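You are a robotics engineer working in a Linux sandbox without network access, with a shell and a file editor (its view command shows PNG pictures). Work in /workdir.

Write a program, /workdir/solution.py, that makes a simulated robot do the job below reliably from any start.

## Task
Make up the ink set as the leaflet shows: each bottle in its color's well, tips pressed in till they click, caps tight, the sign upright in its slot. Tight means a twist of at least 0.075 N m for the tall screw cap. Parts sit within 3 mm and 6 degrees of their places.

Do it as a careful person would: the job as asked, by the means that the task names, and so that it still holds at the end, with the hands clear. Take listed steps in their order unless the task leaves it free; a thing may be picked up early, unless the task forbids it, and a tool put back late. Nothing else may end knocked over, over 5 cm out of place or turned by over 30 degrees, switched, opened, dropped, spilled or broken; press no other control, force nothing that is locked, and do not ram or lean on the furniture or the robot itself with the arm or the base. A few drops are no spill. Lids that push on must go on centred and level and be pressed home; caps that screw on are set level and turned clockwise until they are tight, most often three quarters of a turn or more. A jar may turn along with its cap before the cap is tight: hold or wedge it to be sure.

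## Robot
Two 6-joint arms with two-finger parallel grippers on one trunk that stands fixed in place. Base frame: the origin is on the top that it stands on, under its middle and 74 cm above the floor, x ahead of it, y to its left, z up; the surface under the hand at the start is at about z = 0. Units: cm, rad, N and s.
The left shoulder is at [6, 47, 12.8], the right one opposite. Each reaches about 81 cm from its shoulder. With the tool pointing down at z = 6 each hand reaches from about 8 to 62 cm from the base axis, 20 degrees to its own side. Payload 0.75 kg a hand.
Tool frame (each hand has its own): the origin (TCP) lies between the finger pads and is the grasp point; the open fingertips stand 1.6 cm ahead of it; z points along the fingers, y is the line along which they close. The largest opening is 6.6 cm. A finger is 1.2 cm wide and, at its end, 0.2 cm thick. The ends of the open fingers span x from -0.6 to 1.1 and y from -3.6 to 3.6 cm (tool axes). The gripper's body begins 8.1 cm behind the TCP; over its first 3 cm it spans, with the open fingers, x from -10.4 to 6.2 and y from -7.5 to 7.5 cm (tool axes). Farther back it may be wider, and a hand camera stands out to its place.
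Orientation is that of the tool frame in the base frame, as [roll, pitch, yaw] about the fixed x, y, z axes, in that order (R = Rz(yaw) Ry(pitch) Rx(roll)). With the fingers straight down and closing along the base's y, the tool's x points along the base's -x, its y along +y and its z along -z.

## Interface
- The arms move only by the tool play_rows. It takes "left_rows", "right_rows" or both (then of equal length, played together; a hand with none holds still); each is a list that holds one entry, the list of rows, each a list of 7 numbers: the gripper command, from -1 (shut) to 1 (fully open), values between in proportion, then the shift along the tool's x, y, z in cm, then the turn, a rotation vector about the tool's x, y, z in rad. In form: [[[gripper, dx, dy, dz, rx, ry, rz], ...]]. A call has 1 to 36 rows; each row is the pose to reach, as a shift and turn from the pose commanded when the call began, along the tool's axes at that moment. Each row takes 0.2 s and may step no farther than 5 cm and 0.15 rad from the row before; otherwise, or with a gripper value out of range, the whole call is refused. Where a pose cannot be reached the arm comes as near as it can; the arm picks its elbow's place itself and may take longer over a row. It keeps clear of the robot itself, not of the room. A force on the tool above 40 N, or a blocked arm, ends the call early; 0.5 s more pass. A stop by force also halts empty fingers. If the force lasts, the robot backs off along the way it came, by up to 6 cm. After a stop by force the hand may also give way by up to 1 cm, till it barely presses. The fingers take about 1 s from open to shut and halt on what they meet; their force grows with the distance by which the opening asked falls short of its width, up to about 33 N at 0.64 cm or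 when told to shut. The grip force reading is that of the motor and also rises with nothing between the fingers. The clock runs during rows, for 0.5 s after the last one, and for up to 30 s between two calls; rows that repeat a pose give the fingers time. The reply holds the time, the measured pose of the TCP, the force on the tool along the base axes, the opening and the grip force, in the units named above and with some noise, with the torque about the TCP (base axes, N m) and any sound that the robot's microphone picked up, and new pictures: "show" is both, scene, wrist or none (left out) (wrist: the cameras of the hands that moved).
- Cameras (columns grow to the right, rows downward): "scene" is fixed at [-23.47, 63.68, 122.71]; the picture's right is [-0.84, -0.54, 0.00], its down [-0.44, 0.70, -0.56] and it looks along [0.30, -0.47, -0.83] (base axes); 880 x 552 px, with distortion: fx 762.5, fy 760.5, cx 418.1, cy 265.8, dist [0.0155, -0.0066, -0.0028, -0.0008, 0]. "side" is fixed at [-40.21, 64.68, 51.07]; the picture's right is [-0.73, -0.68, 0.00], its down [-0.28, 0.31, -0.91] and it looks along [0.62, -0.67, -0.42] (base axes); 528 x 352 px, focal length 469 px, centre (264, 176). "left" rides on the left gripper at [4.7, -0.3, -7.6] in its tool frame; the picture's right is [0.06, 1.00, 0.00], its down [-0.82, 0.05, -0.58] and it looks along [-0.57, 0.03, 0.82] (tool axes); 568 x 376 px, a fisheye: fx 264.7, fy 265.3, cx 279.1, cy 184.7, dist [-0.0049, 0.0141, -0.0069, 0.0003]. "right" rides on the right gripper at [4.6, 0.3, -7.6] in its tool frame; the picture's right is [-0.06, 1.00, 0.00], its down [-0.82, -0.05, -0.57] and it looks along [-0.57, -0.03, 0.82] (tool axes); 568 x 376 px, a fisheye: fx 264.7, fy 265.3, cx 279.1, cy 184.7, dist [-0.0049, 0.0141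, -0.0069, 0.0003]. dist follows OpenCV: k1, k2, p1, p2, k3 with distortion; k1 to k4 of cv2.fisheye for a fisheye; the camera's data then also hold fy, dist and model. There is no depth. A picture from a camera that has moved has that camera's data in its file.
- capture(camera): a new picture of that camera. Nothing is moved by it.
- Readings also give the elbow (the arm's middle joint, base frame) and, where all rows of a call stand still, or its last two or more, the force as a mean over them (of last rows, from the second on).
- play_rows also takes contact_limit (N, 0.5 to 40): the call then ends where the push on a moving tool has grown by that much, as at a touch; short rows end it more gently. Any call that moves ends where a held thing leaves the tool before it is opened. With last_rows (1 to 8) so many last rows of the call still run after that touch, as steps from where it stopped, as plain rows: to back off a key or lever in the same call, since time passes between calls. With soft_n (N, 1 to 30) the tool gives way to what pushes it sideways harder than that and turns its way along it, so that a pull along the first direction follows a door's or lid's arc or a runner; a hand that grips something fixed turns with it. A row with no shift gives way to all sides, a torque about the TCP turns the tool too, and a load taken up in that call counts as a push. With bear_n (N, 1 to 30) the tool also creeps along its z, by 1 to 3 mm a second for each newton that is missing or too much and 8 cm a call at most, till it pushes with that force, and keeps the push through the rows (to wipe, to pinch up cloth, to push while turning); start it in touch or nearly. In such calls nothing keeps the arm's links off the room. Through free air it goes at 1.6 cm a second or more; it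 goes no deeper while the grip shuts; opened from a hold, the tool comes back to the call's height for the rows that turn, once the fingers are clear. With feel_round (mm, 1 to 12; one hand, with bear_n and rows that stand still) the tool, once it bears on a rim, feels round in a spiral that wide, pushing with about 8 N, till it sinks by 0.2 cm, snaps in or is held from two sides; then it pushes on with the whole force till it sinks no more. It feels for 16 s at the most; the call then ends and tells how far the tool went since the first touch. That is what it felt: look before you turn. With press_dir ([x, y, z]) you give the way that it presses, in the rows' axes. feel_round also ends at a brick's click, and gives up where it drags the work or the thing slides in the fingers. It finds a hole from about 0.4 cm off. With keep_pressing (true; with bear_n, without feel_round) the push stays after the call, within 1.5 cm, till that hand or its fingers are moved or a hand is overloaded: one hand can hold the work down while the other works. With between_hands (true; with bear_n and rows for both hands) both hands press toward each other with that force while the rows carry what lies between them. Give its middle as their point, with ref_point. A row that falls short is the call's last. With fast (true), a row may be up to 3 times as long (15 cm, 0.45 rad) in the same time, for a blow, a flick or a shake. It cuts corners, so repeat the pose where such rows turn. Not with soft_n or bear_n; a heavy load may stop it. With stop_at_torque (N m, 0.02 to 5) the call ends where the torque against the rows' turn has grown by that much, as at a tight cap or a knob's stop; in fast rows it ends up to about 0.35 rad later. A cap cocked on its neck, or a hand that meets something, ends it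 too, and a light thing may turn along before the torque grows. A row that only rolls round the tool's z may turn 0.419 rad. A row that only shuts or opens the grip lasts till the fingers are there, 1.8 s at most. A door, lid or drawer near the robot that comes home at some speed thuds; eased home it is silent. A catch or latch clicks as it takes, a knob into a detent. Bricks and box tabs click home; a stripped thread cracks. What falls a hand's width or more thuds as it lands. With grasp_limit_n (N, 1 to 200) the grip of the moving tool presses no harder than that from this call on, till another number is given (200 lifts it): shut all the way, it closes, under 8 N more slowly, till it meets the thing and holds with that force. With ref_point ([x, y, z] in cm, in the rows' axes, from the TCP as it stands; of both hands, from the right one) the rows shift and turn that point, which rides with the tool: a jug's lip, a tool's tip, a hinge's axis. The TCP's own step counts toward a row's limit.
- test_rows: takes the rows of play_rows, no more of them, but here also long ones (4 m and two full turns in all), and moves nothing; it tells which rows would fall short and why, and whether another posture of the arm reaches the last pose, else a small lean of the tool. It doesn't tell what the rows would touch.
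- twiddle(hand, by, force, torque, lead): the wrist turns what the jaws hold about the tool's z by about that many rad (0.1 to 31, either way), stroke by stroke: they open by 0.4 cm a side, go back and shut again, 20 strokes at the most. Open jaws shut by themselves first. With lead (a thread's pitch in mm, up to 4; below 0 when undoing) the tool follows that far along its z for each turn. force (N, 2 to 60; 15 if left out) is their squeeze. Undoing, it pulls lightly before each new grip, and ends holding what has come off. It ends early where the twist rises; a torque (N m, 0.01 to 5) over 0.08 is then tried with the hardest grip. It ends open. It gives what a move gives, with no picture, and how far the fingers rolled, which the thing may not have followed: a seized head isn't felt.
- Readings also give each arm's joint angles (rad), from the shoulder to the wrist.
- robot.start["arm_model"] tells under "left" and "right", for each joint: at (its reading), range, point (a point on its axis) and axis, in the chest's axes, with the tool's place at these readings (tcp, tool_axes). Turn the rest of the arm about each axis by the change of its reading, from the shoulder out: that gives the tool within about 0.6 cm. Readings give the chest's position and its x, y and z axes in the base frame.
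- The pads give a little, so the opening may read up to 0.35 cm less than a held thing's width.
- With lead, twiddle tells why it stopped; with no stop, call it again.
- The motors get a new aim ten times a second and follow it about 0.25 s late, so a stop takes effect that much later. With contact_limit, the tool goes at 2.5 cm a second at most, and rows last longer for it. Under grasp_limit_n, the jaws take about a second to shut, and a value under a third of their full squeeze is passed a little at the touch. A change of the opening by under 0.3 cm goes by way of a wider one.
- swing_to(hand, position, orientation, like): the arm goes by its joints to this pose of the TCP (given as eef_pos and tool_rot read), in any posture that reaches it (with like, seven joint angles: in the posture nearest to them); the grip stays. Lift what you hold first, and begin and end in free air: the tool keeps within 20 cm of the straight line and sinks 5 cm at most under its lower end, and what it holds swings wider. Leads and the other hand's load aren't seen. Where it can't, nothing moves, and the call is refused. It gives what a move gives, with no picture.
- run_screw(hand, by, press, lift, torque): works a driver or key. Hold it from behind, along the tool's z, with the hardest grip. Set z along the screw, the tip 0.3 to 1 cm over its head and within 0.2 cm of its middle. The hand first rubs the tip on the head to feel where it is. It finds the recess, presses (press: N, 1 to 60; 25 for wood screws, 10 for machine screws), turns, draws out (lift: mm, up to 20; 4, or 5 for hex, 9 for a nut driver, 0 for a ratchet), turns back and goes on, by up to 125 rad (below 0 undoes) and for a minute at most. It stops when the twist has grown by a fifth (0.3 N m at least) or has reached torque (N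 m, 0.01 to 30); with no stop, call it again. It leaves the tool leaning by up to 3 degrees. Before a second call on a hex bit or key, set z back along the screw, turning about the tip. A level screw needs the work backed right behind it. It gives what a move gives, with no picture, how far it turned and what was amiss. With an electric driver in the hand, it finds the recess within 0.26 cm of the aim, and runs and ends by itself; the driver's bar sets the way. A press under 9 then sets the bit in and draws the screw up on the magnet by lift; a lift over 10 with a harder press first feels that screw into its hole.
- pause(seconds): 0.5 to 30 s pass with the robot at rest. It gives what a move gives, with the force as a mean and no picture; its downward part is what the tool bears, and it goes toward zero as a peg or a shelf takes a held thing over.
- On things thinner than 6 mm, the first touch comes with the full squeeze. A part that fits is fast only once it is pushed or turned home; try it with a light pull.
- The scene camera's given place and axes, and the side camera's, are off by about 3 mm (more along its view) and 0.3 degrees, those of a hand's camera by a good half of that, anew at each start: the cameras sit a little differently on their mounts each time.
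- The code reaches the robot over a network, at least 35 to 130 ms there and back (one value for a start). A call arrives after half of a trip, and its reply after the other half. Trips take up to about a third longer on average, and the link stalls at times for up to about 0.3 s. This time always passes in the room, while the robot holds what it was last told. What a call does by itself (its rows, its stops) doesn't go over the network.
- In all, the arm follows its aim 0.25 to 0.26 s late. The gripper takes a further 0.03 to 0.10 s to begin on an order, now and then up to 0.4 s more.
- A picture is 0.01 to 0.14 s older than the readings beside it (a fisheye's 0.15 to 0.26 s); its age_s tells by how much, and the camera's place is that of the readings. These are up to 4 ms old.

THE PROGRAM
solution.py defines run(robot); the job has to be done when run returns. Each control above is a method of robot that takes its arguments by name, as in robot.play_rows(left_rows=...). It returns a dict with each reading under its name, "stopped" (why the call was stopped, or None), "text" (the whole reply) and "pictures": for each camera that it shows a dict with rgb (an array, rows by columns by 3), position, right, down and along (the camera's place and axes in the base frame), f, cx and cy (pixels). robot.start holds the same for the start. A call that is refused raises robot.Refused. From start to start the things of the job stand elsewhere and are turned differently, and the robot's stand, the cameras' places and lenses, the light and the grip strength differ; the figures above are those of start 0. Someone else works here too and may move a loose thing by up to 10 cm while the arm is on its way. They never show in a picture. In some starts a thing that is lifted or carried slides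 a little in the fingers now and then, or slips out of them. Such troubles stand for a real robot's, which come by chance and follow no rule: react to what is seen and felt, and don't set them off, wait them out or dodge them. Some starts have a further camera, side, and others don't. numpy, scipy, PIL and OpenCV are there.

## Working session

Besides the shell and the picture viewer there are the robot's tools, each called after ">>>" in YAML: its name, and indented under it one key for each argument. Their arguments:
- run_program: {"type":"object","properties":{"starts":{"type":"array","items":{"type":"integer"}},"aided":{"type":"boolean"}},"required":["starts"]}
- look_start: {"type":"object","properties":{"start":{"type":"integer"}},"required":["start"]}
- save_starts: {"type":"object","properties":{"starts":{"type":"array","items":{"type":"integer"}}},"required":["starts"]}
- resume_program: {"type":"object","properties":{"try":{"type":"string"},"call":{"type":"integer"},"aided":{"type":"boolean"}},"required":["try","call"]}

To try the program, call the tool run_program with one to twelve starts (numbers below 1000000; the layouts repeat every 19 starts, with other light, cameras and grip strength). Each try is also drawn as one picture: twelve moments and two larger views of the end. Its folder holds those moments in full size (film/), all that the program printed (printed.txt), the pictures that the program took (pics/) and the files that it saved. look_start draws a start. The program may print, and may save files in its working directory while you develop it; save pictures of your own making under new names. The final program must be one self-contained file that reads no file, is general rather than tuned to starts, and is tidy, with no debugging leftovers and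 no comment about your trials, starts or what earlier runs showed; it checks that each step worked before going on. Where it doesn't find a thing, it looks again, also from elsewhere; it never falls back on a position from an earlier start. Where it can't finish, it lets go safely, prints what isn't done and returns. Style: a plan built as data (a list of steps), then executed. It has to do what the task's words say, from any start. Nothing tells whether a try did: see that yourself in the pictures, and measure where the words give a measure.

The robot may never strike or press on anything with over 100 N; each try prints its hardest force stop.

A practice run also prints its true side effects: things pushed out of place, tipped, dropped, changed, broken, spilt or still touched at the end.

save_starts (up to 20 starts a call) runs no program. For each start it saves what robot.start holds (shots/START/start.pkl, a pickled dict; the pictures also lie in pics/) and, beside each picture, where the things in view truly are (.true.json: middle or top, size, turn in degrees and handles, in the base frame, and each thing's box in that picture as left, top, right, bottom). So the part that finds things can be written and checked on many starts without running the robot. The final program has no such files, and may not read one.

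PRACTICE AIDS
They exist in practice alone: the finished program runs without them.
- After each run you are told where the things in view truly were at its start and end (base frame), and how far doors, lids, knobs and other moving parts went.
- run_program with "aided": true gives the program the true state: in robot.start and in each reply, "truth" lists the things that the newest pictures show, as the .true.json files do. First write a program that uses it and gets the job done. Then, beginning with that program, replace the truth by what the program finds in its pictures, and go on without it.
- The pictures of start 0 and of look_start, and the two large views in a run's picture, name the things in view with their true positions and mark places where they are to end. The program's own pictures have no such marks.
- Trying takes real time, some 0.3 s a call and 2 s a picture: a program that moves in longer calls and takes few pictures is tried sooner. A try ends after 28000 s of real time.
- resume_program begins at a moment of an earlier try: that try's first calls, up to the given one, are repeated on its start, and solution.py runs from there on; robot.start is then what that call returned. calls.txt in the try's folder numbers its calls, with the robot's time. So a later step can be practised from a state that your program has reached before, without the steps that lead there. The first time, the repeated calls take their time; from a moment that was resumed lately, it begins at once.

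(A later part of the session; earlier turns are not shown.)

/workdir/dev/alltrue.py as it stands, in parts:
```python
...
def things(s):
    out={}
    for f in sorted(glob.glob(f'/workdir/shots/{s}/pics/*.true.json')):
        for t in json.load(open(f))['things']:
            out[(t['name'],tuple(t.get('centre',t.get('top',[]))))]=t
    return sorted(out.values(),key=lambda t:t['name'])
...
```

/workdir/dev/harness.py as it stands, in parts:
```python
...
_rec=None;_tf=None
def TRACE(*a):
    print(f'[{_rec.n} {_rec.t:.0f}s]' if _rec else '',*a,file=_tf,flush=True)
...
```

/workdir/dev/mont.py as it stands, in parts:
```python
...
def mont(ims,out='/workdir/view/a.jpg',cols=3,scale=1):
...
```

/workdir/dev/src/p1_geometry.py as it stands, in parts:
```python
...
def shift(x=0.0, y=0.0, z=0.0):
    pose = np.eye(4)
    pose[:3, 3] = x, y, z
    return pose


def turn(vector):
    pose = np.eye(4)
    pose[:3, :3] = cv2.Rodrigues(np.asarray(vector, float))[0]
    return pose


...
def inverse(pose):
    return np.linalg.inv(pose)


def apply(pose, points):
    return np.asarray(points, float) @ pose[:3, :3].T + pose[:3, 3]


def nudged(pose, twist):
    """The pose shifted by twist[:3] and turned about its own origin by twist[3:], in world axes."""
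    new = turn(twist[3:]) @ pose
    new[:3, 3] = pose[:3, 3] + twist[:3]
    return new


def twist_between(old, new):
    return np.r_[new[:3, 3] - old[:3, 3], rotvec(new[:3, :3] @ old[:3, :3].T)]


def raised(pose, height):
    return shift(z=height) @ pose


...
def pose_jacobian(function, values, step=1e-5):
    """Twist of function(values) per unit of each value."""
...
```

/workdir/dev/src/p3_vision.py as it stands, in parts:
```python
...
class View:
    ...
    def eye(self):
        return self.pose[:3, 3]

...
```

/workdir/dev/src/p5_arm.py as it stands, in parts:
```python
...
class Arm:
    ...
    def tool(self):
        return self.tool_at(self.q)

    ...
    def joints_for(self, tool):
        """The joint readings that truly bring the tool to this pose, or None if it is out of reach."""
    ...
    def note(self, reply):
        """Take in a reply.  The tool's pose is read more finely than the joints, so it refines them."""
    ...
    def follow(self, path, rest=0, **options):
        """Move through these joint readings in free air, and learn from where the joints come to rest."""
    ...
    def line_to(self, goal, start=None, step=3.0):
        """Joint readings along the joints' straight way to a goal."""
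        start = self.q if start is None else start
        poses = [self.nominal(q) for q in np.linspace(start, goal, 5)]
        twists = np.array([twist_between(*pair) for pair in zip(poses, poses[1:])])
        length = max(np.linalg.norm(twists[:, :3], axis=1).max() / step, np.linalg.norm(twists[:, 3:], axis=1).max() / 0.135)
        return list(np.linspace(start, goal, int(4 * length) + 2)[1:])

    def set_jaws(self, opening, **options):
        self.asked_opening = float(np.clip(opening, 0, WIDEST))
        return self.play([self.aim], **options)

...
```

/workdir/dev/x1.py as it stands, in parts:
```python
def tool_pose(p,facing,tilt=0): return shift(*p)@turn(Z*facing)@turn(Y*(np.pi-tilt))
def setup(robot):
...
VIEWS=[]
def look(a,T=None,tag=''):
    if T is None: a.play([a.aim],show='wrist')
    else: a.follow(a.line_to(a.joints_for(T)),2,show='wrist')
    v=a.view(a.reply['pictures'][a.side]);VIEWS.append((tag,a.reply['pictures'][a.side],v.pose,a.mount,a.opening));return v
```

```bash
cd /workdir/dev; cat src/p5_arm.py; cat build.py harness.py x1.py x2.py lib.py
```

```text
# ---------------------------------------------------------------------------------------------
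# An arm: kinematics, self-calibration, and moves that allow for the joints' friction
# ---------------------------------------------------------------------------------------------

WAIST, SHOULDER, ELBOW, FOREARM, WRIST, ROLL = range(6)
UPPER_ARM, FOREARM_LENGTH, HAND_LENGTH = (5.955, 0, 30.0), 30.0, 19.97
JOINT_LOW = np.array([-1.2, -1.3, 0.31, -2.0, 0.25, -2.95])
JOINT_HIGH = np.array([2.4, 1.2, 2.9, 2.0, 2.16, 2.95])
WIDEST = 6.6

# How far the true arm is likely to differ from its readings: the six joints' zeros, the place of its
# foot, the place and turn of its tool, and the sag of shoulder and elbow.
ERROR_SPREAD = np.r_[[0.02, 0.012, 0.012, 0.05, 0.05, 0.04], [0.8, 0.8, 0.4], [0.12] * 3, [0.003] * 3, [0.012] * 2]
POSE_NOISE = np.r_[[0.04] * 3, [0.002] * 3]


class Arm:
    def __init__(self, robot, side, base):
        self.robot, self.side, self.base = robot, side, base
        self.sign = 1 if side == "right" else -1
        self.shoulder = np.add(robot.start["arm_model"][side]["point"][1], robot.start["chest position"])
        self.errors, self.covariance = np.zeros(len(ERROR_SPREAD)), np.diag(ERROR_SPREAD ** 2)
        self.balance = np.ones(3)
        self.asked_opening = WIDEST
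        self.note(robot.start)
        self.aim = self.q - self.slack(self.q).mean(0)
        self.mount = inverse(self.nominal(self.q)) @ camera_pose(robot.start["pictures"][side])

    # Kinematics

    def links(self, q):
        """Frames of the elbow, the wrist and the tool in the robot's base frame."""
        elbow = shift(*self.shoulder) @ turn(Z * self.sign * q[WAIST]) @ turn(Y * q[SHOULDER]) @ shift(*UPPER_ARM)
        wrist = elbow @ turn(Y * q[ELBOW]) @ shift(z=FOREARM_LENGTH)
        tool = wrist @ turn(Z * self.sign * q[FOREARM]) @ turn(Y * q[WRIST]) @ turn(Z * self.sign * q[ROLL])
        return elbow, wrist, tool @ shift(z=HAND_LENGTH)

    def nominal(self, q):
        return self.links(q)[2]

    def tool_at(self, q, errors=None):
        """Where the tool truly is in the world at these joint readings."""
        e = self.errors if errors is None else errors
        angles = q + e[:6]
        forearm = np.sin(q[SHOULDER] + q[ELBOW])
        angles[SHOULDER] += e[15] * (np.sin(q[SHOULDER] + 0.2) + 0.6 * forearm - 1)
        angles[ELBOW] += e[16] * (forearm - 1)
        return self.base @ shift(*e[6:9]) @ self.nominal(angles) @ shift(*e[9:12]) @ turn(e[12:15])

    @property
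    def tool(self):
        return self.tool_at(self.q)

    def nominal_joints(self, pose):
        x, y, z = pose[:3, 3] - HAND_LENGTH * pose[:3, 2] - self.shoulder
        upper, crook = np.linalg.norm(UPPER_ARM), np.arctan2(UPPER_ARM[0], UPPER_ARM[2])
        cosine = (x * x + y * y + z * z - upper ** 2 - FOREARM_LENGTH ** 2) / (2 * upper * FOREARM_LENGTH)
        bend, bearing = np.arccos(np.clip(cosine, -1, 1)), np.arctan2(y, x)
        slope = np.arctan2(np.hypot(x, y), z)
        slope -= np.arctan2(FOREARM_LENGTH * np.sin(bend), upper + FOREARM_LENGTH * np.cos(bend))
        m = (turn(Z * bearing) @ turn(Y * (slope + bend))).T @ pose
        return np.array([self.sign * bearing, slope - crook, bend + crook, self.sign * np.arctan2(m[1, 2], m[0, 2]),
                         np.arccos(np.clip(m[2, 2], -1, 1)), self.sign * np.arctan2(m[2, 1], -m[2, 0])])

    def joints_for(self, tool):
        """The joint readings that truly bring the tool to this pose, or None if it is out of reach."""
        q = self.nominal_joints(inverse(self.base @ shift(*self.errors[6:9])) @ tool
                                @ inverse(shift(*self.errors[9:12]) @ turn(self.errors[12:15]))) - self.errors[:6]
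        forearm = np.sin(q[SHOULDER] + q[ELBOW])
        q[ELBOW] -= self.errors[16] * (forearm - 1)
        q[SHOULDER] -= self.errors[15] * (np.sin(q[SHOULDER] + 0.2) + 0.6 * forearm - 1)
        inside = (q > JOINT_LOW).all() and (q < JOINT_HIGH).all()
        return q if inside else None

    # Moves

    @staticmethod
    def slack(q):
        """By how much each joint rests beyond its aim after it has moved up, and down, in angle."""
        stretch = np.sin(q[SHOULDER] + 0.2) + np.sin(q[SHOULDER] + q[ELBOW])
        return np.array([[-2.3, 8 * stretch - 10, 1, -3, -3, -3], [2.3, 22 * stretch + 7, 10, 3, 3, 3]]) / 1000

    def note(self, reply):
        """Take in a reply.  The tool's pose is read more finely than the joints, so it refines them."""
        self.reply = reply
        self.opening = reply[f"{self.side}_opening"]
        coarse = np.delete(reply[f"{self.side}_joint angles"], 2)
        pose = shift(*reply[f"{self.side}_eef_pos"])
        pose[:3, :3] = Rotation.from_euler("xyz", reply[f"{self.side}_tool_rot"]).as_matrix()
        weights = np.repeat([1 / 0.008, 1 / 0.0004], 3)
        rows = pose_jacobian(self.nominal, coarse) * weights[:, None]
        miss = twist_between(self.nominal(coarse), pose) * weights
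        self.q = coarse + np.linalg.solve(rows.T @ rows + np.eye(6) / 0.001 ** 2, rows.T @ miss)

    def play(self, aims, rest=0, **options):
        """Send the motors through these aims.  Tells whether the robot went all the way."""
        steps, last = [], self.aim
        for aim in aims:
            twist = twist_between(self.nominal(last), self.nominal(aim))
            count = int(max(np.linalg.norm(twist[:3]) / 4.6, np.linalg.norm(twist[3:]) / 0.142)) + 1
            steps += list(np.linspace(last, aim, count + 1)[1:])
            last = aim
        steps += [last] * rest
        while steps:
            batch, steps = steps[:36], steps[36:]
            origin = inverse(self.nominal(self.aim))
            moves = [origin @ self.nominal(aim) for aim in batch]
            rows = [np.r_[2 * self.asked_opening / WIDEST - 1, move[:3, 3], rotvec(move)].tolist() for move in moves]
            reply = self.robot.play_rows(**{f"{self.side}_rows": [rows]}, **({} if steps else options))
            self.aim = batch[-1]
            self.note(reply)
            if reply["stopped"] or any("out of reach" in key for key in reply):
                self.aim = self.q - self.slack(self.q).mean(0)
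                return False
        return True

    def follow(self, path, rest=0, **options):
        """Move through these joint readings in free air, and learn from where the joints come to rest."""
        aims, last, aim = [], self.q, self.aim
        for q in path:
            rising, falling = self.slack(q)
            aim = np.where(q > last + 1e-6, q - rising, np.where(q < last - 1e-6, q - falling, aim))
            aims.append(aim)
            last = q
        moved = aims[-1] != self.aim
        done = self.play(aims, rest, **options)
        if done:
            miss = self.q - path[-1]
            self.aim = self.aim + moved * (miss - 0.6 * np.clip(miss, -0.006, 0.006))
        return done

    def line_to(self, goal, start=None, step=3.0):
        """Joint readings along the joints' straight way to a goal."""
        start = self.q if start is None else start
        poses = [self.nominal(q) for q in np.linspace(start, goal, 5)]
        twists = np.array([twist_between(*pair) for pair in zip(poses, poses[1:])])
        length = max(np.linalg.norm(twists[:, :3], axis=1).max() / step, np.linalg.norm(twists[:, 3:], axis=1).max() / 0.135)
        return list(np.linspace(start, goal, int(4 * length) + 2)[1:])

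    def set_jaws(self, opening, **options):
        self.asked_opening = float(np.clip(opening, 0, WIDEST))
        return self.play([self.aim], **options)

    # The hand's camera

    def calibrate_mount(self, picture):
        """Find how the camera sits on its mount from where the empty fingers show."""
        view = View(picture, self.mount, self.balance)
        fit = fit_pose([view], finger_edges(self.opening), np.eye(4), np.zeros(3), np.eye(6)[:, :3] * 0.17)
        if fit.share > 0.5:
            self.mount = inverse(fit.pose) @ self.mount
        return fit.share > 0.5

    def view(self, picture, hide=None):
        """Place a picture by the station's edges in it, which also refines the arm's calibration."""
        slopes = pose_jacobian(lambda errors: self.tool_at(self.q, errors) @ self.mount, self.errors)
        doubt = slopes @ self.covariance @ slopes.T + np.diag(POSE_NOISE ** 2)
        expected = self.tool @ self.mount
        view = View(picture, expected, self.balance)
        if np.trace(doubt[3:, 3:]) > 0.03 ** 2:
            angles = np.radians(np.arange(-9, 9.1, 1.0))
            guesses = np.array([nudged(self.tool, np.r_[0, 0, 0, spin]) @ inverse(self.tool)
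                                for spin in itertools.product(angles, angles, angles[::2])])
            view.pose = inverse(best_well_match(view, guesses)[0]) @ expected
        if hide:
            hide(view)
        fit = fit_pose([view], station_edges, np.eye(4), view.eye, np.linalg.cholesky(doubt))
        view.pose = inverse(fit.pose) @ view.pose
        gain = self.covariance @ slopes.T @ np.linalg.inv(doubt)
        self.errors = self.errors + gain @ twist_between(expected, view.pose)
        self.covariance = self.covariance - gain @ (doubt - fit.covariance) @ gain.T
        TRACE("view", self.side, fit.found, round(fit.share, 2), twist_between(self.tool, view.pose @ inverse(self.mount)) * np.repeat([1, 57], 3), twist_between(expected, view.pose) * np.repeat([1, 57], 3))
        return view


import glob,sys,re
src=''.join(open(f).read() for f in sorted(glob.glob('/workdir/dev/src/p*.py')))
if sys.argv[1:]==['final']:
    src=''.join(l for l in src.splitlines(True) if 'TRACE(' not in l).rstrip()+'\n'
else:
    src+=''.join(open(f).read() for f in sys.argv[1:])+open('/workdir/dev/harness.py').read()
compile(src,'s','exec');open('/workdir/solution.py','w').write(src);print(len(src.splitlines()),'lines')

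# ---- development harness ----
import pickle as _pk, time as _time, os as _os
np.set_printoptions(precision=2,suppress=True,linewidth=200)
class _Rec:
    def __init__(s,r):
        s._r=r;s.start=r.start;s.n=0;s.t=0;s.f=open('log.pkl','wb');_pk.dump(('start',{},r.start),s.f)
    def __getattr__(s,name):
        a=getattr(s._r,name)
        if name=='Refused': return a
        def call(**kw):
            try: o=a(**kw)
            except Exception as e:
                _pk.dump((name,kw,{'refused':str(e)}),s.f);s.f.flush();TRACE('REFUSED',name,e);raise
            s.n+=1;s.t=o.get('t',s.t);_pk.dump((name,kw,o),s.f);s.f.flush()
            odd={k:v for k,v in o.items() if v and k not in('text','t','pictures','truth','taken') and not k.startswith(('left_','right_','chest')) and 'joints allow' not in k}
            if odd: TRACE('  !',name,odd)
            return o
        return call
_rec=None;_tf=None
def TRACE(*a):
    print(f'[{_rec.n} {_rec.t:.0f}s]' if _rec else '',*a,file=_tf,flush=True)
_run=run
def run(robot):
    global _rec,_tf
    _tf=open('trace.txt','w');_rec=_Rec(robot);t=_time.time()
    try: _run(_rec)
    finally: print('real',round(_time.time()-t),'cpu',round(_time.process_time()))
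def tool_pose(p,facing,tilt=0): return shift(*p)@turn(Z*facing)@turn(Y*(np.pi-tilt))
def setup(robot):
    pic=robot.start['pictures']['scene'];v=View(pic,camera_pose(pic),np.ones(3))
    poses=np.array([shift(x,y) for x in np.arange(18,44,.7) for y in np.arange(-14,14,.7)])
    p,sc=best_well_match(v,poses);f=fit_pose([v],station_edges,p,p[:3,3],np.diag([.8,.8,.3,.005,.005,.05]))
    base=inverse(shift(*f.pose[:2,3]));A={s:Arm(robot,s,base) for s in('left','right')}
    for a in A.values():
        a.calibrate_mount(robot.start['pictures'][a.side]);a.home=np.array([.1,-.45,1.9,0,1.6,0]);a.follow(a.line_to(a.home))
    for a in A.values():
        for p,fa,t in (((-5,-8*a.sign,19),1.,0),((-5,-3*a.sign,16),-.2,.1),((-2,-10*a.sign,17),2.2,.35)):
            look(a,tool_pose(p,fa*a.sign,t))
        a.follow(a.line_to(a.home))
    return A,base
VIEWS=[]
def look(a,T=None,tag=''):
    if T is None: a.play([a.aim],show='wrist')
    else: a.follow(a.line_to(a.joints_for(T)),2,show='wrist')
    v=a.view(a.reply['pictures'][a.side]);VIEWS.append((tag,a.reply['pictures'][a.side],v.pose,a.mount,a.opening));return v
def run(robot):
    A,base=setup(robot);L,R=A['left'],A['right'];W=lambda x,y,z:np.array([x-34.44,y,z])
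    def around(a,tag,c,views):
        for fa,t,d in views:
            T=tool_pose(c,fa,t)@shift(2,0,-d)
            if a.joints_for(T) is None: print('no reach',tag,fa,t);continue
            up=np.eye(6)[1]*.2;q=a.joints_for(T)
            a.follow(a.line_to(a.q-up)+a.line_to(q-up,a.q-up))
            look(a,T,tag)
        a.follow(a.line_to(a.q-np.eye(6)[1]*.3))
    around(L,'bottle',W(23.7,10.7,5),[(-1.66,0,6),(-1.66,.7,6),(-.87,.7,6),(-.1,.3,6)])
    around(L,'slot',np.array([7.5,0,5]),[(0,0,7),(0,.6,7),(-1.2,.5,7)])
    around(L,'sign',np.array([14.3,0,12]),[(0,.5,6),(-1.2,.6,8),(-1.57,.7,9)])
    L.follow(L.line_to(L.home))
    around(R,'tip',W(15.6,-28.5,2),[(-.3,0,5),(-.3,.6,4.5),(-1.4,.6,4.5)])
    around(R,'cap',W(39,-35,2.5),[(1.2,0,6),(1.2,.7,5),(2.2,.6,5)])
    R.follow(R.line_to(R.home));R.set_jaws(3.3)
    C=[]
    for i in range(16):
        T=tool_pose(W(20,-12,17),1.2+(-2.6+.345*i),[0,.5,-.35,0][i%4]);q=R.joints_for(T)
        if q is None: continue
        R.follow(R.line_to(q),2,show='scene');C.append((R.tool,[base@f for f in R.links(R.q)],R.reply['pictures']['scene'],robot.capture(camera='side')['pictures']['side']))
    import pickle;pickle.dump((VIEWS,C,base),open('x.pkl','wb'))
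    for a in A.values(): print(a.errors*np.r_[[1000]*6,[1]*6,[1000]*5])
import glob,pickle,sys
for f in sorted(glob.glob('/workdir/dev/src/p*.py')): exec(compile(open(f).read(),f,'exec'))
from mont import mont
from alltrue import things
np.set_printoptions(precision=3,suppress=True,linewidth=200)
def start(s): return pickle.load(open(f'/workdir/shots/{s}/start.pkl','rb'))
TRACE=print
def log(run):
    f=open(glob.glob(f'/workdir/runs/{run}*/log.pkl')[0],'rb');out=[]
    while True:
        try: out.append(pickle.load(f))
        except Exception: return out
def rect(v,origin,u,w,ur,wr,res,grid=1,gain=1.):
    a,b=np.meshgrid(np.arange(*ur,res),np.arange(wr[1],wr[0],-res));P=np.array(origin)+a[...,None]*u+b[...,None]*w
    im=np.ascontiguousarray(np.clip(sample(v.image,v.project(P))*gain,0,255).astype(np.uint8)[...,::-1])
    for x in np.arange(np.ceil(ur[0]/grid)*grid,ur[1],grid):
        for y in np.arange(np.ceil(wr[0]/grid)*grid,wr[1],grid): cv2.circle(im,(int(round((x-ur[0])/res)),int(round((wr[1]-y)/res))),2 if x==0 or y==0 else 1,(0,255,0),-1)
    return im
def fixed_view(s,n='scene'):
    o=start(s);sg=[t for t in things(s) if 'sign' in t['name']][0]['centre'];base=shift(14.26-sg[0],-sg[1])
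    pic=o['pictures'][n];v=View(pic,base@camera_pose(pic),np.ones(3));w=tray_white(v);v=View(pic,v.pose,w.mean()/w)
    f=fit_pose([v],station_edges,np.eye(4),np.zeros(3),np.diag([.8,.8,.5,.006,.006,.006]));v.pose=inverse(f.pose)@v.pose;v.base=base;return v
```

View /workdir/start0/pics/000_scene.png

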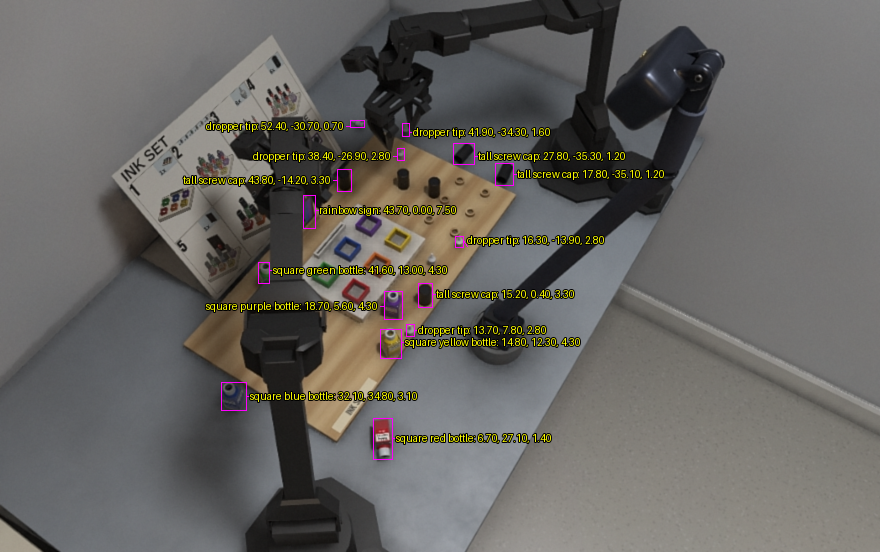

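```bash
cd /workdir/dev; cat alltrue.py mont.py plot.py; python -c "
from lib import *
for t in things(8): print(t)
"; ls /workdir /workdir/runs /workdir/shots/8 /workdir/shots/8/pics
```

```text
import json,glob,sys
def things(s):
    out={}
    for f in sorted(glob.glob(f'/workdir/shots/{s}/pics/*.true.json')):
        for t in json.load(open(f))['things']:
            out[(t['name'],tuple(t.get('centre',t.get('top',[]))))]=t
    return sorted(out.values(),key=lambda t:t['name'])
if __name__=='__main__':
  for s in sys.argv[1:]:
    print('==',s)
    for t in things(s): print('  ',t['name'],t.get('centre'),t['yaw'],t['tilt'],t['size'] , {k:v for k,v in t.items() if k not in('name','centre','yaw','tilt','size','box','foot_top_z')} or '')
import cv2,numpy as np,sys
def mont(ims,out='/workdir/view/a.jpg',cols=3,scale=1):
    ims=[cv2.imread(i) if isinstance(i,str) else i for i in ims]
    h=max(i.shape[0] for i in ims);w=max(i.shape[1] for i in ims)
    ims=[cv2.copyMakeBorder(i,0,h-i.shape[0],0,w-i.shape[1],0) for i in ims]
    cols=min(cols,len(ims))
    while len(ims)%cols: ims.append(ims[0]*0)
    m=np.vstack([np.hstack(ims[k:k+cols]) for k in range(0,len(ims),cols)])
    if scale!=1: m=cv2.resize(m,None,fx=scale,fy=scale,interpolation=cv2.INTER_CUBIC if scale>1 else cv2.INTER_AREA)
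    cv2.imwrite(out,m,[1,92])
if __name__=='__main__':
    mont(sys.argv[3:],cols=int(sys.argv[1]),scale=float(sys.argv[2]))
import cv2,numpy as np
COL=[(200,0,0),(0,0,220),(0,150,0),(0,140,255),(160,0,160),(0,0,0),(150,150,0),(120,120,120)]
def plot(series,title='',size=(480,360),line=True):
    im=np.full((size[1],size[0],3),255,np.uint8)
    X=np.concatenate([s[0] for s in series]);Y=np.concatenate([s[1] for s in series])
    lo=np.array([np.nanmin(X),np.nanmin(Y)]);hi=np.array([np.nanmax(X),np.nanmax(Y)]);d=(hi-lo)*.05+1e-9;lo=lo-d;hi=hi+d
    T=lambda x,y:(int(40+(x-lo[0])/(hi[0]-lo[0])*(size[0]-45)),int(size[1]-18-(y-lo[1])/(hi[1]-lo[1])*(size[1]-35)))
    for ax in (0,1):
        st=10**np.floor(np.log10((hi[ax]-lo[ax])/4));n=(hi[ax]-lo[ax])/st;st*=5 if n>20 else 2 if n>10 else 1
        for v in np.arange(np.ceil(lo[ax]/st),hi[ax]/st)*st:
            a,b=(T(v,lo[1]),T(v,hi[1])) if ax==0 else (T(lo[0],v),T(hi[0],v))
            cv2.line(im,a,b,(220,220,220));cv2.putText(im,'%g'%round(v,6),(a[0]-10,a[1]+13) if ax==0 else (0,a[1]+4),0,.38,(0,0,0))
    for k,(x,y) in enumerate(series):
        P=[T(a,b) for a,b in zip(x,y) if np.isfinite(a+b)]
        for p in P: cv2.circle(im,p,2,COL[k%8],-1)
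        if line: cv2.polylines(im,[np.array(P)],False,COL[k%8])
    cv2.putText(im,title,(45,13),0,.5,(0,0,0));return im
{'name': 'dropper tip', 'centre': [50.5, -6.9, 2.8], 'size': [1.5, 1.5, 3.2], 'yaw': -164.0, 'tilt': 0, 'foot_top_z': [1.2, 4.4]}
{'name': 'dropper tip', 'centre': [15.6, -28.5, 1.6], 'size': [1.5, 1.5, 3.2], 'yaw': -177.0, 'tilt': 0, 'foot_top_z': [0.0, 3.2]}
{'name': 'dropper tip', 'centre': [34.1, -28.0, 2.8], 'size': [1.5, 1.5, 3.2], 'yaw': -109.0, 'tilt': 0, 'foot_top_z': [1.2, 4.4], 'box': [273, 154, 278, 166]}
{'name': 'dropper tip', 'centre': [24.3, -35.0, 1.6], 'size': [1.5, 1.5, 3.2], 'yaw': 149.0, 'tilt': 0, 'foot_top_z': [0.0, 3.2]}
{'name': 'dropper tip', 'centre': [35.4, -23.8, 2.8], 'size': [1.5, 1.5, 3.2], 'yaw': 131.0, 'tilt': 0, 'foot_top_z': [1.2, 4.4], 'box': [264, 159, 270, 171]}
{'name': 'rainbow sign', 'centre': [48.7, 0.0, 7.5], 'size': [8.0, 0.3, 12.5], 'yaw': -90.0, 'tilt': 3, 'foot_top_z': [1.2, 13.7], 'box': [170, 146, 188, 208]}
{'name': 'square blue bottle', 'centre': [23.7, 10.7, 4.3], 'size': [2.8, 2.8, 6.2], 'yaw': -5.0, 'tilt': 0, 'foot_top_z': [1.2, 7.4], 'box': [274, 214, 292, 250]}
{'name': 'square green bottle', 'centre': [43.4, 27.6, 4.3], 'size': [2.8, 2.8, 6.2], 'yaw': -150.0, 'tilt': 0, 'foot_top_z': [1.2, 7.4], 'box': [131, 247, 152, 287]}
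{'name': 'square orange bottle', 'centre': [31.3, 34.6, 3.1], 'size': [2.8, 2.8, 6.2], 'yaw': 18.0, 'tilt': 0, 'foot_top_z': [0.0, 6.2], 'box': [184, 291, 206, 336]}
{'name': 'square purple bottle', 'centre': [47.6, 36.1, 3.1], 'size': [2.8, 2.8, 6.2], 'yaw': 37.0, 'tilt': 0, 'foot_top_z': [0.0, 6.2], 'box': [77, 280, 102, 325]}
{'name': 'square red bottle', 'centre': [36.4, 14.7, 4.3], 'size': [2.8, 2.8, 6.2], 'yaw': 8.0, 'tilt': 0, 'foot_top_z': [1.2, 7.4], 'box': [201, 216, 219, 251]}
{'name': 'square yellow bottle', 'centre': [35.7, 27.1, 4.3], 'size': [2.8, 2.8, 6.2], 'yaw': 73.0, 'tilt': 0, 'foot_top_z': [1.2, 7.4], 'box': [174, 252, 199, 294]}
{'name': 'tall screw cap', 'centre': [27.7, -29.3, 3.3], 'size': [2.5, 2.5, 4.2], 'yaw': 54.0, 'tilt': 0, 'foot_top_z': [1.2, 5.4], 'box': [295, 150, 305, 167]}
{'name': 'tall screw cap', 'centre': [39.0, -35.0, 2.1], 'size': [2.5, 2.5, 4.2], 'yaw': -179.0, 'tilt': 0, 'foot_top_z': [0.0, 4.2], 'box': [260, 144, 269, 160]}
{'name': 'tall screw cap', 'centre': [23.3, -25.7, 3.3], 'size': [2.5, 2.5, 4.2], 'yaw': 6.0, 'tilt': 0, 'foot_top_z': [1.2, 5.4], 'box': [310, 156, 320, 174]}
{'name': 'tall screw cap', 'centre': [18.9, -33.0, 2.1], 'size': [2.5, 2.5, 4.2], 'yaw': -71.0, 'tilt': 0, 'foot_top_z': [0.0, 4.2]}
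/workdir:
dev
pics
runs
shots
solution.py
start0
view

/workdir/runs:
002_start8
003_start8
004_start0
004_start9
005_start8

/workdir/shots/8:
pics
start.pkl

/workdir/shots/8/pics:
000_left.json
000_left.png
000_left.true.json
000_right.json
000_right.png
000_right.true.json
000_scene.json
000_scene.png
000_scene.true.json
000_side.json
000_side.png
000_side.true.json
```

```bash
cd /workdir/dev; cat > x3.py <<'E'
import pickle,sys,glob
sys.path.insert(0,'/workdir/dev')
from alltrue import things
OFF=np.array([34.44,0,0])
def truth(a,name,near=None):
    t=a.reply.get('truth') or []
    if isinstance(t,dict): t=t.get('things',t)
    c=[x for x in t if name in x['name']]
    if not c: return None
    near=a.tool[:3,3] if near is None else near
    x=min(c,key=lambda x:np.linalg.norm(x['centre']-OFF-near));return x['centre']-OFF,x['yaw'],x['tilt']
def save(A,tag):
    st={s:{k:v for k,v in a.__dict__.items() if k not in('robot','reply')} for s,a in A.items()}
    pickle.dump(st,open(f'state_{tag}.pkl','wb'));pickle.dump(VIEWS,open('views.pkl','wb'));print('saved',tag,_rec.n)
def load(robot,run,tag):
    st=pickle.load(open(glob.glob(f'/workdir/runs/{run}*/state_{tag}.pkl')[0],'rb'));A={}
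    for s,d in st.items():
        a=A[s]=Arm.__new__(Arm);a.__dict__.update(d);a.robot=robot;a.note(robot.start)
    return A
UP=np.eye(6)[1]
def travel(a,T,lift=.25,**kw):
    q=a.joints_for(T) if T.shape==(4,4) else T
    a.follow(a.line_to(a.q-UP*lift)+a.line_to(q-UP*lift,a.q-UP*lift)+a.line_to(q,q-UP*lift),1,**kw)
def glide(a,T,step=1.,rest=1,**kw):
    S=a.tool;tw=twist_between(S,T);n=int(np.linalg.norm(tw[:3])/step)+1
    return a.follow([a.joints_for(nudged(S,tw*(i+1)/n)) for i in range(n)],rest,**kw)
def trim(a,T,tol=.03,n=6):
    for i in range(n):
        e=twist_between(a.tool,T);TRACE('trim',e*np.repeat([10,57],3))
        if np.hypot(*e[:2])<tol: break
        J=pose_jacobian(a.tool_at,a.q)[:2][:,[3,4]];d=np.linalg.solve(J,e[:2]);d[np.abs(d)<.0008]=0
        q=a.q.copy();q[[3,4]]+=d;a.follow([q],1)
def tell(a,tag,name=None,T=None):
    r=a.reply;s=a.side
    print(_rec.n,tag,a.tool[:3,3] if T is None else twist_between(T,a.tool)*np.repeat([10,57],3),'F',r[s+'_wrist_force'],'open',a.opening,r[s+'_gripper_force'],truth(a,name) if name else '',r['stopped'] or '',r.get('sound',''))
E
cat > x4.py <<'E'
def run(robot):
    A,base=setup(robot);L,R=A['left'],A['right'];save(A,'a')
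    P=shift(*(np.array([31.3,34.6,0])-OFF))@turn(Z*np.radians(18));G=tool_pose((0,0,3.8),-np.pi/2,0)
    travel(L,raised(P@G,6));look(L,tag='pre');print(L.reply.keys());glide(L,P@G);tell(L,'at',T=P@G);trim(L,P@G);look(L,tag='at');tell(L,'at','orange',P@G)
    L.set_jaws(0);look(L,tag='shut');tell(L,'shut','orange',P@G)
    H=inverse(L.tool)@P
    glide(L,raised(P@G,6),2);look(L,tag='lifted');tell(L,'lift','orange');print(apply(L.tool@H,[0,0,3.1]))
    H=inverse(L.tool)@shift(*(truth(L,'orange')[0]-apply(L.tool@H,[0,0,3.1])))@L.tool@H
    Q=shift(-3.4,0,3.05)@inverse(H)
    travel(L,raised(Q,3.5));look(L,tag='over');tell(L,'over','orange',Q);save(A,'b')
    glide(L,raised(Q,2.1),.5);trim(L,Q);look(L,tag='hover');tell(L,'hover','orange',Q)
    for h in (1.4,.7,0,-.5,-1):
        L.follow([L.joints_for(raised(Q,h))],1,show='wrist');tell(L,h,'orange',Q)
    L.set_jaws(4.2);look(L,tag='released');tell(L,'rel','orange',Q)
    glide(L,raised(Q,6),2);look(L,tag='after');tell(L,'after','orange');travel(L,L.home);save(A,'c')
    P=shift(*(np.array([35.4,-23.8,1.2])-OFF));G=tool_pose((0,0,2.35),1.,0)
    R.asked_opening=3.2
    travel(R,raised(P@G,4));look(R,tag='pre');glide(R,raised(P@G,.8));glide(R,P@G,.4);trim(R,P@G);look(R,tag='at');tell(R,'at','tip',P@G)
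    R.set_jaws(0);look(R,tag='shut');tell(R,'shut','tip',P@G)
    H=inverse(R.tool)@P
    glide(R,raised(P@G,6),2);look(R,tag='lifted');tell(R,'lift','tip');print(apply(R.tool@H,[0,0,1.6]))
    H=inverse(R.tool)@shift(*(truth(R,'tip')[0]-apply(R.tool@H,[0,0,1.6])))@R.tool@H
    Q=shift(-3.4,0,9.25)@inverse(H);R.H=H
    travel(R,raised(Q,2));look(R,tag='over');tell(R,'over','tip',Q)
    glide(R,raised(Q,.5),.5);trim(R,Q);look(R,tag='hover');tell(R,'hover','tip',Q);save(A,'d')
E
python build.py x1.py x3.py x4.py
```

```text
625 lines
```

>>> run_program:
  starts: [8]
  aided: true

```text
start 8: the program ran to its end; ended at 113 s after 59 calls; force stops 1, the hardest at 40 N; side effects: inks tip4 is still touched; picture: runs/006_start8/film.png
truly, at the start (base frame, cm): square red bottle middle [36.4, 14.7, 4.3], turned 8.0 degrees; square orange bottle middle [31.3, 34.6, 3.1], turned 18.0 degrees; square yellow bottle middle [35.7, 27.1, 4.3], turned 73.0 degrees; square green bottle middle [43.4, 27.6, 4.3], turned -150.0 degrees; square blue bottle middle [23.7, 10.7, 4.3], turned -5.0 degrees; square purple bottle middle [47.6, 36.1, 3.1], turned 37.0 degrees; rainbow sign middle [48.7, 0.0, 7.5], turned -90.0 degrees; dropper tip middle [50.5, -6.9, 2.8], turned -164.0 degrees; tall screw cap middle [27.7, -29.3, 3.3], turned 54.0 degrees; dropper tip middle [15.6, -28.5, 1.6], turned -177.0 degrees; tall screw cap middle [39.0, -35.0, 2.1], turned -179.0 degrees; dropper tip middle [34.1, -28.0, 2.8], turned -109.0 degrees; tall screw cap middle [23.3, -25.7, 3.3], turned 6.0 degrees; dropper tip middle [24.3, -35.0, 1.6], turned 149.0 degrees; tall screw cap middle [18.9, -33.0, 2.1], turned -71.0 degrees; dropper tip middle [35.4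, -23.8, 2.8], turned 131.0 degrees
truly, at the end (base frame, cm): square red bottle middle [36.4, 14.7, 4.3], turned 8.0 degrees; square orange bottle middle [31.0, -0.1, 6.3], turned 0.0 degrees; square yellow bottle middle [35.7, 27.1, 4.3], turned 73.0 degrees; square green bottle middle [43.4, 27.6, 4.3], turned -150.0 degrees; square blue bottle middle [23.7, 10.7, 4.3], turned -5.0 degrees; square purple bottle middle [47.6, 36.1, 3.1], turned 37.0 degrees; rainbow sign middle [48.7, 0.0, 7.5], turned -90.0 degrees; dropper tip middle [50.5, -6.9, 2.8], turned -164.0 degrees; tall screw cap middle [27.7, -29.3, 3.3], turned 54.0 degrees; dropper tip middle [15.6, -28.5, 1.6], turned -177.0 degrees; tall screw cap middle [39.0, -35.0, 2.1], turned -179.0 degrees; dropper tip middle [34.1, -28.0, 2.8], turned -109.0 degrees; tall screw cap middle [23.3, -25.8, 3.3], turned 6.0 degrees; dropper tip middle [24.3, -35.0, 1.6], turned 149.0 degrees; tall screw cap middle [18.9, -33.0, 2.1], turned -71.0 degrees; dropper tip middle [31.0, 0.0, 11.3], turned 130.0 degrees
 angles', 'left_elbow', 'right_eef_pos', 'right_tool_rot', 'right_wrist_force', 'right_mean force', 'right_wrist_torque', 'right_opening', 'right_gripper_force', 'right_joint angles', 'right_elbow', "left joints allow a turn about the tool's z of", 'chest position', 'chest axes', 'truth', 'pictures'])
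13 at [ 0.48 -0.47 -1.6  -0.04  0.07  0.44] F [2.7, -0.1, 4.9] open 6.59 0.1   
18 at [ 0.34 -1.42 -2.76 -0.06  0.02  0.21] F [-0.4, -0.8, -0.5] open 6.59 0.2 (array([-3.14, 34.6 ,  3.1 ]), 18.0, 0)  
20 shut [-0.36 -1.29 -2.67 -0.08  0.35  0.23] F [-1.9, -0.3, 2.6] open 2.69 33.5 (array([-3.34, 34.6 ,  3.1 ]), 18.0, 0)  
22 lift [-3.28 34.77  9.8 ] F [1.2, -0.6, -6.6] open 2.69 32.6 (array([-3.34, 34.8 ,  9.4 ]), 18.0, 0)  
[-3.24 34.9   9.37]
24 over [-0.48 -0.6  34.87  0.08  0.2   0.32] F [-6.4, 11.5, -3.1] open 2.69 33.0 (array([-3.44, -0.1 ,  9.6 ]), 0.0, 0)  
saved b 24
30 hover [ 0.11 -0.06 18.11 -0.1   0.73  0.15] F [-1.9, 3.9, 1.1] open 2.69 33.2 (array([-3.34, -0.1 ,  8.  ]), 0.0, 1)  
31 1.4 [ 0.51 -0.21 15.13 -0.16  0.09  0.1 ] F [8.6, -16.6, 1.1] open 2.69 33.1 (array([-3.34, -0.1 ,  7.7 ]), 0.0, 0)  
32 0.7 [-0.72  0.05  7.5  -0.05 -0.1   0.09] F [1.9, -3.2, 3.8] open 2.69 33.0 (array([-3.44,  0.  ,  6.9 ]), 0.0, 0)  
33 0 [-0.4  -0.42  1.5  -0.05 -0.1   0.12] F [4.2, -9.3, 14.4] open 2.69 33.4 (array([-3.44,  0.  ,  6.3 ]), 0.0, 0)  
34 -0.5 [-0.4  -0.42  1.41 -0.17 -0.1   0.01] F [1.0, -4.5, 18.4] open 2.69 32.8 (array([-3.44, -0.1 ,  6.3 ]), 0.0, 0)  
35 -1 [-0.35 -0.39  1.27 -0.67  0.01 -0.06] F [-1.9, 2.1, 24.1] open 2.69 33.1 (array([-3.34, -0.1 ,  6.3 ]), 0.0, 0)  
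37 rel [-0.62 -0.74 -1.67 -0.65  0.13 -0.05] F [-4.3, 7.8, -2.6] open 4.24 0.0 (array([-3.44, -0.1 ,  6.3 ]), 0.0, 0)  
39 after [-3.25  0.04 11.85] F [-7.3, 13.9, -4.4] open 4.24 0.0 (array([-3.44, -0.1 ,  6.3 ]), 0.0, 0)  
saved c 40
45 at [ 0.02  0.67 -2.64 -0.23  0.48 -0.11] F [1.1, 0.7, 3.5] open 3.2 0.1 (array([  0.96, -23.8 ,   2.8 ]), 131.0, 0)  
47 shut [ 0.21  1.2  -3.13 -0.19  0.33 -0.09] F [2.4, -0.2, 7.8] open 1.33 33.0 (array([  0.96, -23.8 ,   2.8 ]), 131.0, 0)  
49 lift [  0.96 -23.94   9.37] F [0.6, 0.3, -4.4] open 1.33 32.4 (array([  0.96, -24.  ,   8.9 ]), 131.0, 1)  
[  0.95 -24.06   8.93]
51 over [-1.98  3.02 21.93  0.22  0.24  0.11] F [-1.1, -3.2, 1.0] open 1.33 33.0 (array([-3.64,  0.3 , 13.1 ]), 130.0, 0)  
59 hover [-0.18  0.29  3.87  0.74  0.27 -0.12] F [7.1, 12.5, 0.7] open 1.33 32.6 (array([-3.44,  0.  , 11.3 ]), 130.0, 1)  
saved d 59
real 85 cpu 6
```

```bash
cd /workdir/dev; cat ../runs/006*/trace.txt | tail -48; python -c "
from lib import *
V=pickle.load(open('/workdir/runs/006_start8/views.pkl','rb'))
print([v[0] for v in V])
mont([V[i][1]['rgb'][...,::-1] for i in (6,7,9,10,11,13,14,15,17,18,19)],cols=3)
"
```

```text
[20 55s] view left 12 0.05 [-0.01 -0.03  0.02 -0.04  0.05  0.02] [-0.01 -0.06  0.03 -0.06  0.06  0.04]
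[22 57s] view left 91 0.17 [-0.01  0.01 -0.01  0.02  0.01 -0.01] [-0.02 -0.   -0.03  0.02  0.01 -0.  ]
[24 63s] view left 64 0.16 [-0.    0.02  0.01  0.01  0.04  0.02] [0.01 0.04 0.03 0.01 0.06 0.02]
[25 65s] trim [ -1.92  -0.36 -21.27  -0.01  -0.18  -0.02]
[26 66s] trim [ -0.18  -1.13 -19.36  -0.23  -0.68  -0.12]
[27 67s] trim [  0.07  -0.57 -19.07  -0.07  -0.69  -0.13]
[28 68s] trim [  0.07  -0.58 -18.77  -0.07  -0.69  -0.13]
[29 69s] trim [  0.07   0.2  -18.16   0.11  -0.7   -0.14]
[30 70s] view left 74 0.18 [ 0.01  0.01  0.01 -0.01  0.04  0.05] [ 0.03  0.02  0.01 -0.01  0.06  0.06]
[36 75s]   ! play_rows {'stopped': 'stopped in row 1 (left hand): the force on the tool passed its limit at 40 N (the readings are from after the stop); the commanded pose is now the measured one', 'stops so far': '1, the hardest at 40 N', 'stopped in row 1 (left hand)': 'the force on the tool passed its limit at 40 N (the readings are from after the stop); the commanded pose is now the measured one'}
[37 77s]   ! play_rows {'stops so far': '1, the hardest at 40 N'}
[37 77s] view left 98 0.25 [-0.02  0.04 -0.    0.02  0.05  0.  ] [-0.02  0.05 -0.    0.02  0.06  0.  ]
[38 78s]   ! play_rows {'stops so far': '1, the hardest at 40 N'}
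[39 79s]   ! play_rows {'stops so far': '1, the hardest at 40 N'}
[39 79s] view left 144 0.36 [-0.02  0.03 -0.01  0.04 -0.01 -0.  ] [-0.03  0.03 -0.01  0.05 -0.01  0.  ]
[40 86s]   ! play_rows {'stops so far': '1, the hardest at 40 N'}
[41 90s]   ! play_rows {'stops so far': '1, the hardest at 40 N'}
[42 91s]   ! play_rows {'stops so far': '1, the hardest at 40 N'}
[42 91s] view right 74 0.14 [-0.02  0.03 -0.    0.07  0.    0.04] [-0.09  0.03 -0.02  0.11 -0.01  0.05]
[43 92s]   ! play_rows {'stops so far': '1, the hardest at 40 N'}
[44 94s]   ! play_rows {'stops so far': '1, the hardest at 40 N'}
[44 94s] trim [-0.01  0.08  2.18  0.22 -0.43  0.18]
[45 94s]   ! play_rows {'stops so far': '1, the hardest at 40 N'}
[45 94s] view right 40 0.08 [-0.02  0.05 -0.03  0.02  0.02  0.12] [ 0.    0.13 -0.05  0.02 -0.    0.15]
[46 96s]   ! play_rows {'stops so far': '1, the hardest at 40 N'}
[47 96s]   ! play_rows {'stops so far': '1, the hardest at 40 N'}
[47 96s] view right 38 0.08 [-0.01  0.04 -0.02  0.01  0.    0.09] [ 0.    0.08 -0.03  0.   -0.01  0.1 ]
[48 98s]   ! play_rows {'stops so far': '1, the hardest at 40 N'}
[49 99s]   ! play_rows {'stops so far': '1, the hardest at 40 N'}
[49 99s] view right 65 0.12 [-0.01  0.03  0.01  0.05  0.02  0.  ] [-0.02  0.04  0.01  0.05  0.03 -0.01]
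[50 104s]   ! play_rows {'stops so far': '1, the hardest at 40 N'}
[51 104s]   ! play_rows {'stops so far': '1, the hardest at 40 N'}
[51 104s] view right 142 0.31 [-0.    0.   -0.    0.04 -0.03 -0.04] [-0.04 -0.01 -0.02  0.08 -0.06 -0.05]
[52 106s]   ! play_rows {'stops so far': '1, the hardest at 40 N'}
[52 106s] trim [-0.72  1.23 -1.88 -0.04 -0.16  0.09]
[53 107s]   ! play_rows {'stops so far': '1, the hardest at 40 N'}
[53 107s] trim [ 0.24  0.29 -1.92 -0.37 -0.37  0.1 ]
[54 108s]   ! play_rows {'stops so far': '1, the hardest at 40 N'}
[54 108s] trim [ 0.45  0.32 -2.34 -0.37 -0.37  0.1 ]
[55 109s]   ! play_rows {'stops so far': '1, the hardest at 40 N'}
[55 109s] trim [-0.22  0.26 -2.71 -0.45 -0.25  0.11]
[56 110s]   ! play_rows {'stops so far': '1, the hardest at 40 N'}
[56 110s] trim [-0.3   0.39 -3.01 -0.46 -0.24  0.11]
[57 111s]   ! play_rows {'stops so far': '1, the hardest at 40 N'}
[57 111s] trim [ 0.86 -0.25 -3.27 -0.6  -0.49  0.1 ]
[58 112s]   ! play_rows {'stops so far': '1, the hardest at 40 N'}
[59 113s]   ! play_rows {'stops so far': '1, the hardest at 40 N'}
[59 113s] view right 138 0.3 [-0.01 -0.01 -0.01  0.02  0.01 -0.06] [-0.03 -0.02 -0.02  0.03 -0.   -0.08]
['', '', '', '', '', '', 'pre', 'at', 'shut', 'lifted', 'over', 'hover', 'released', 'after', 'pre', 'at', 'shut', 'lifted', 'over', 'hover']
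```

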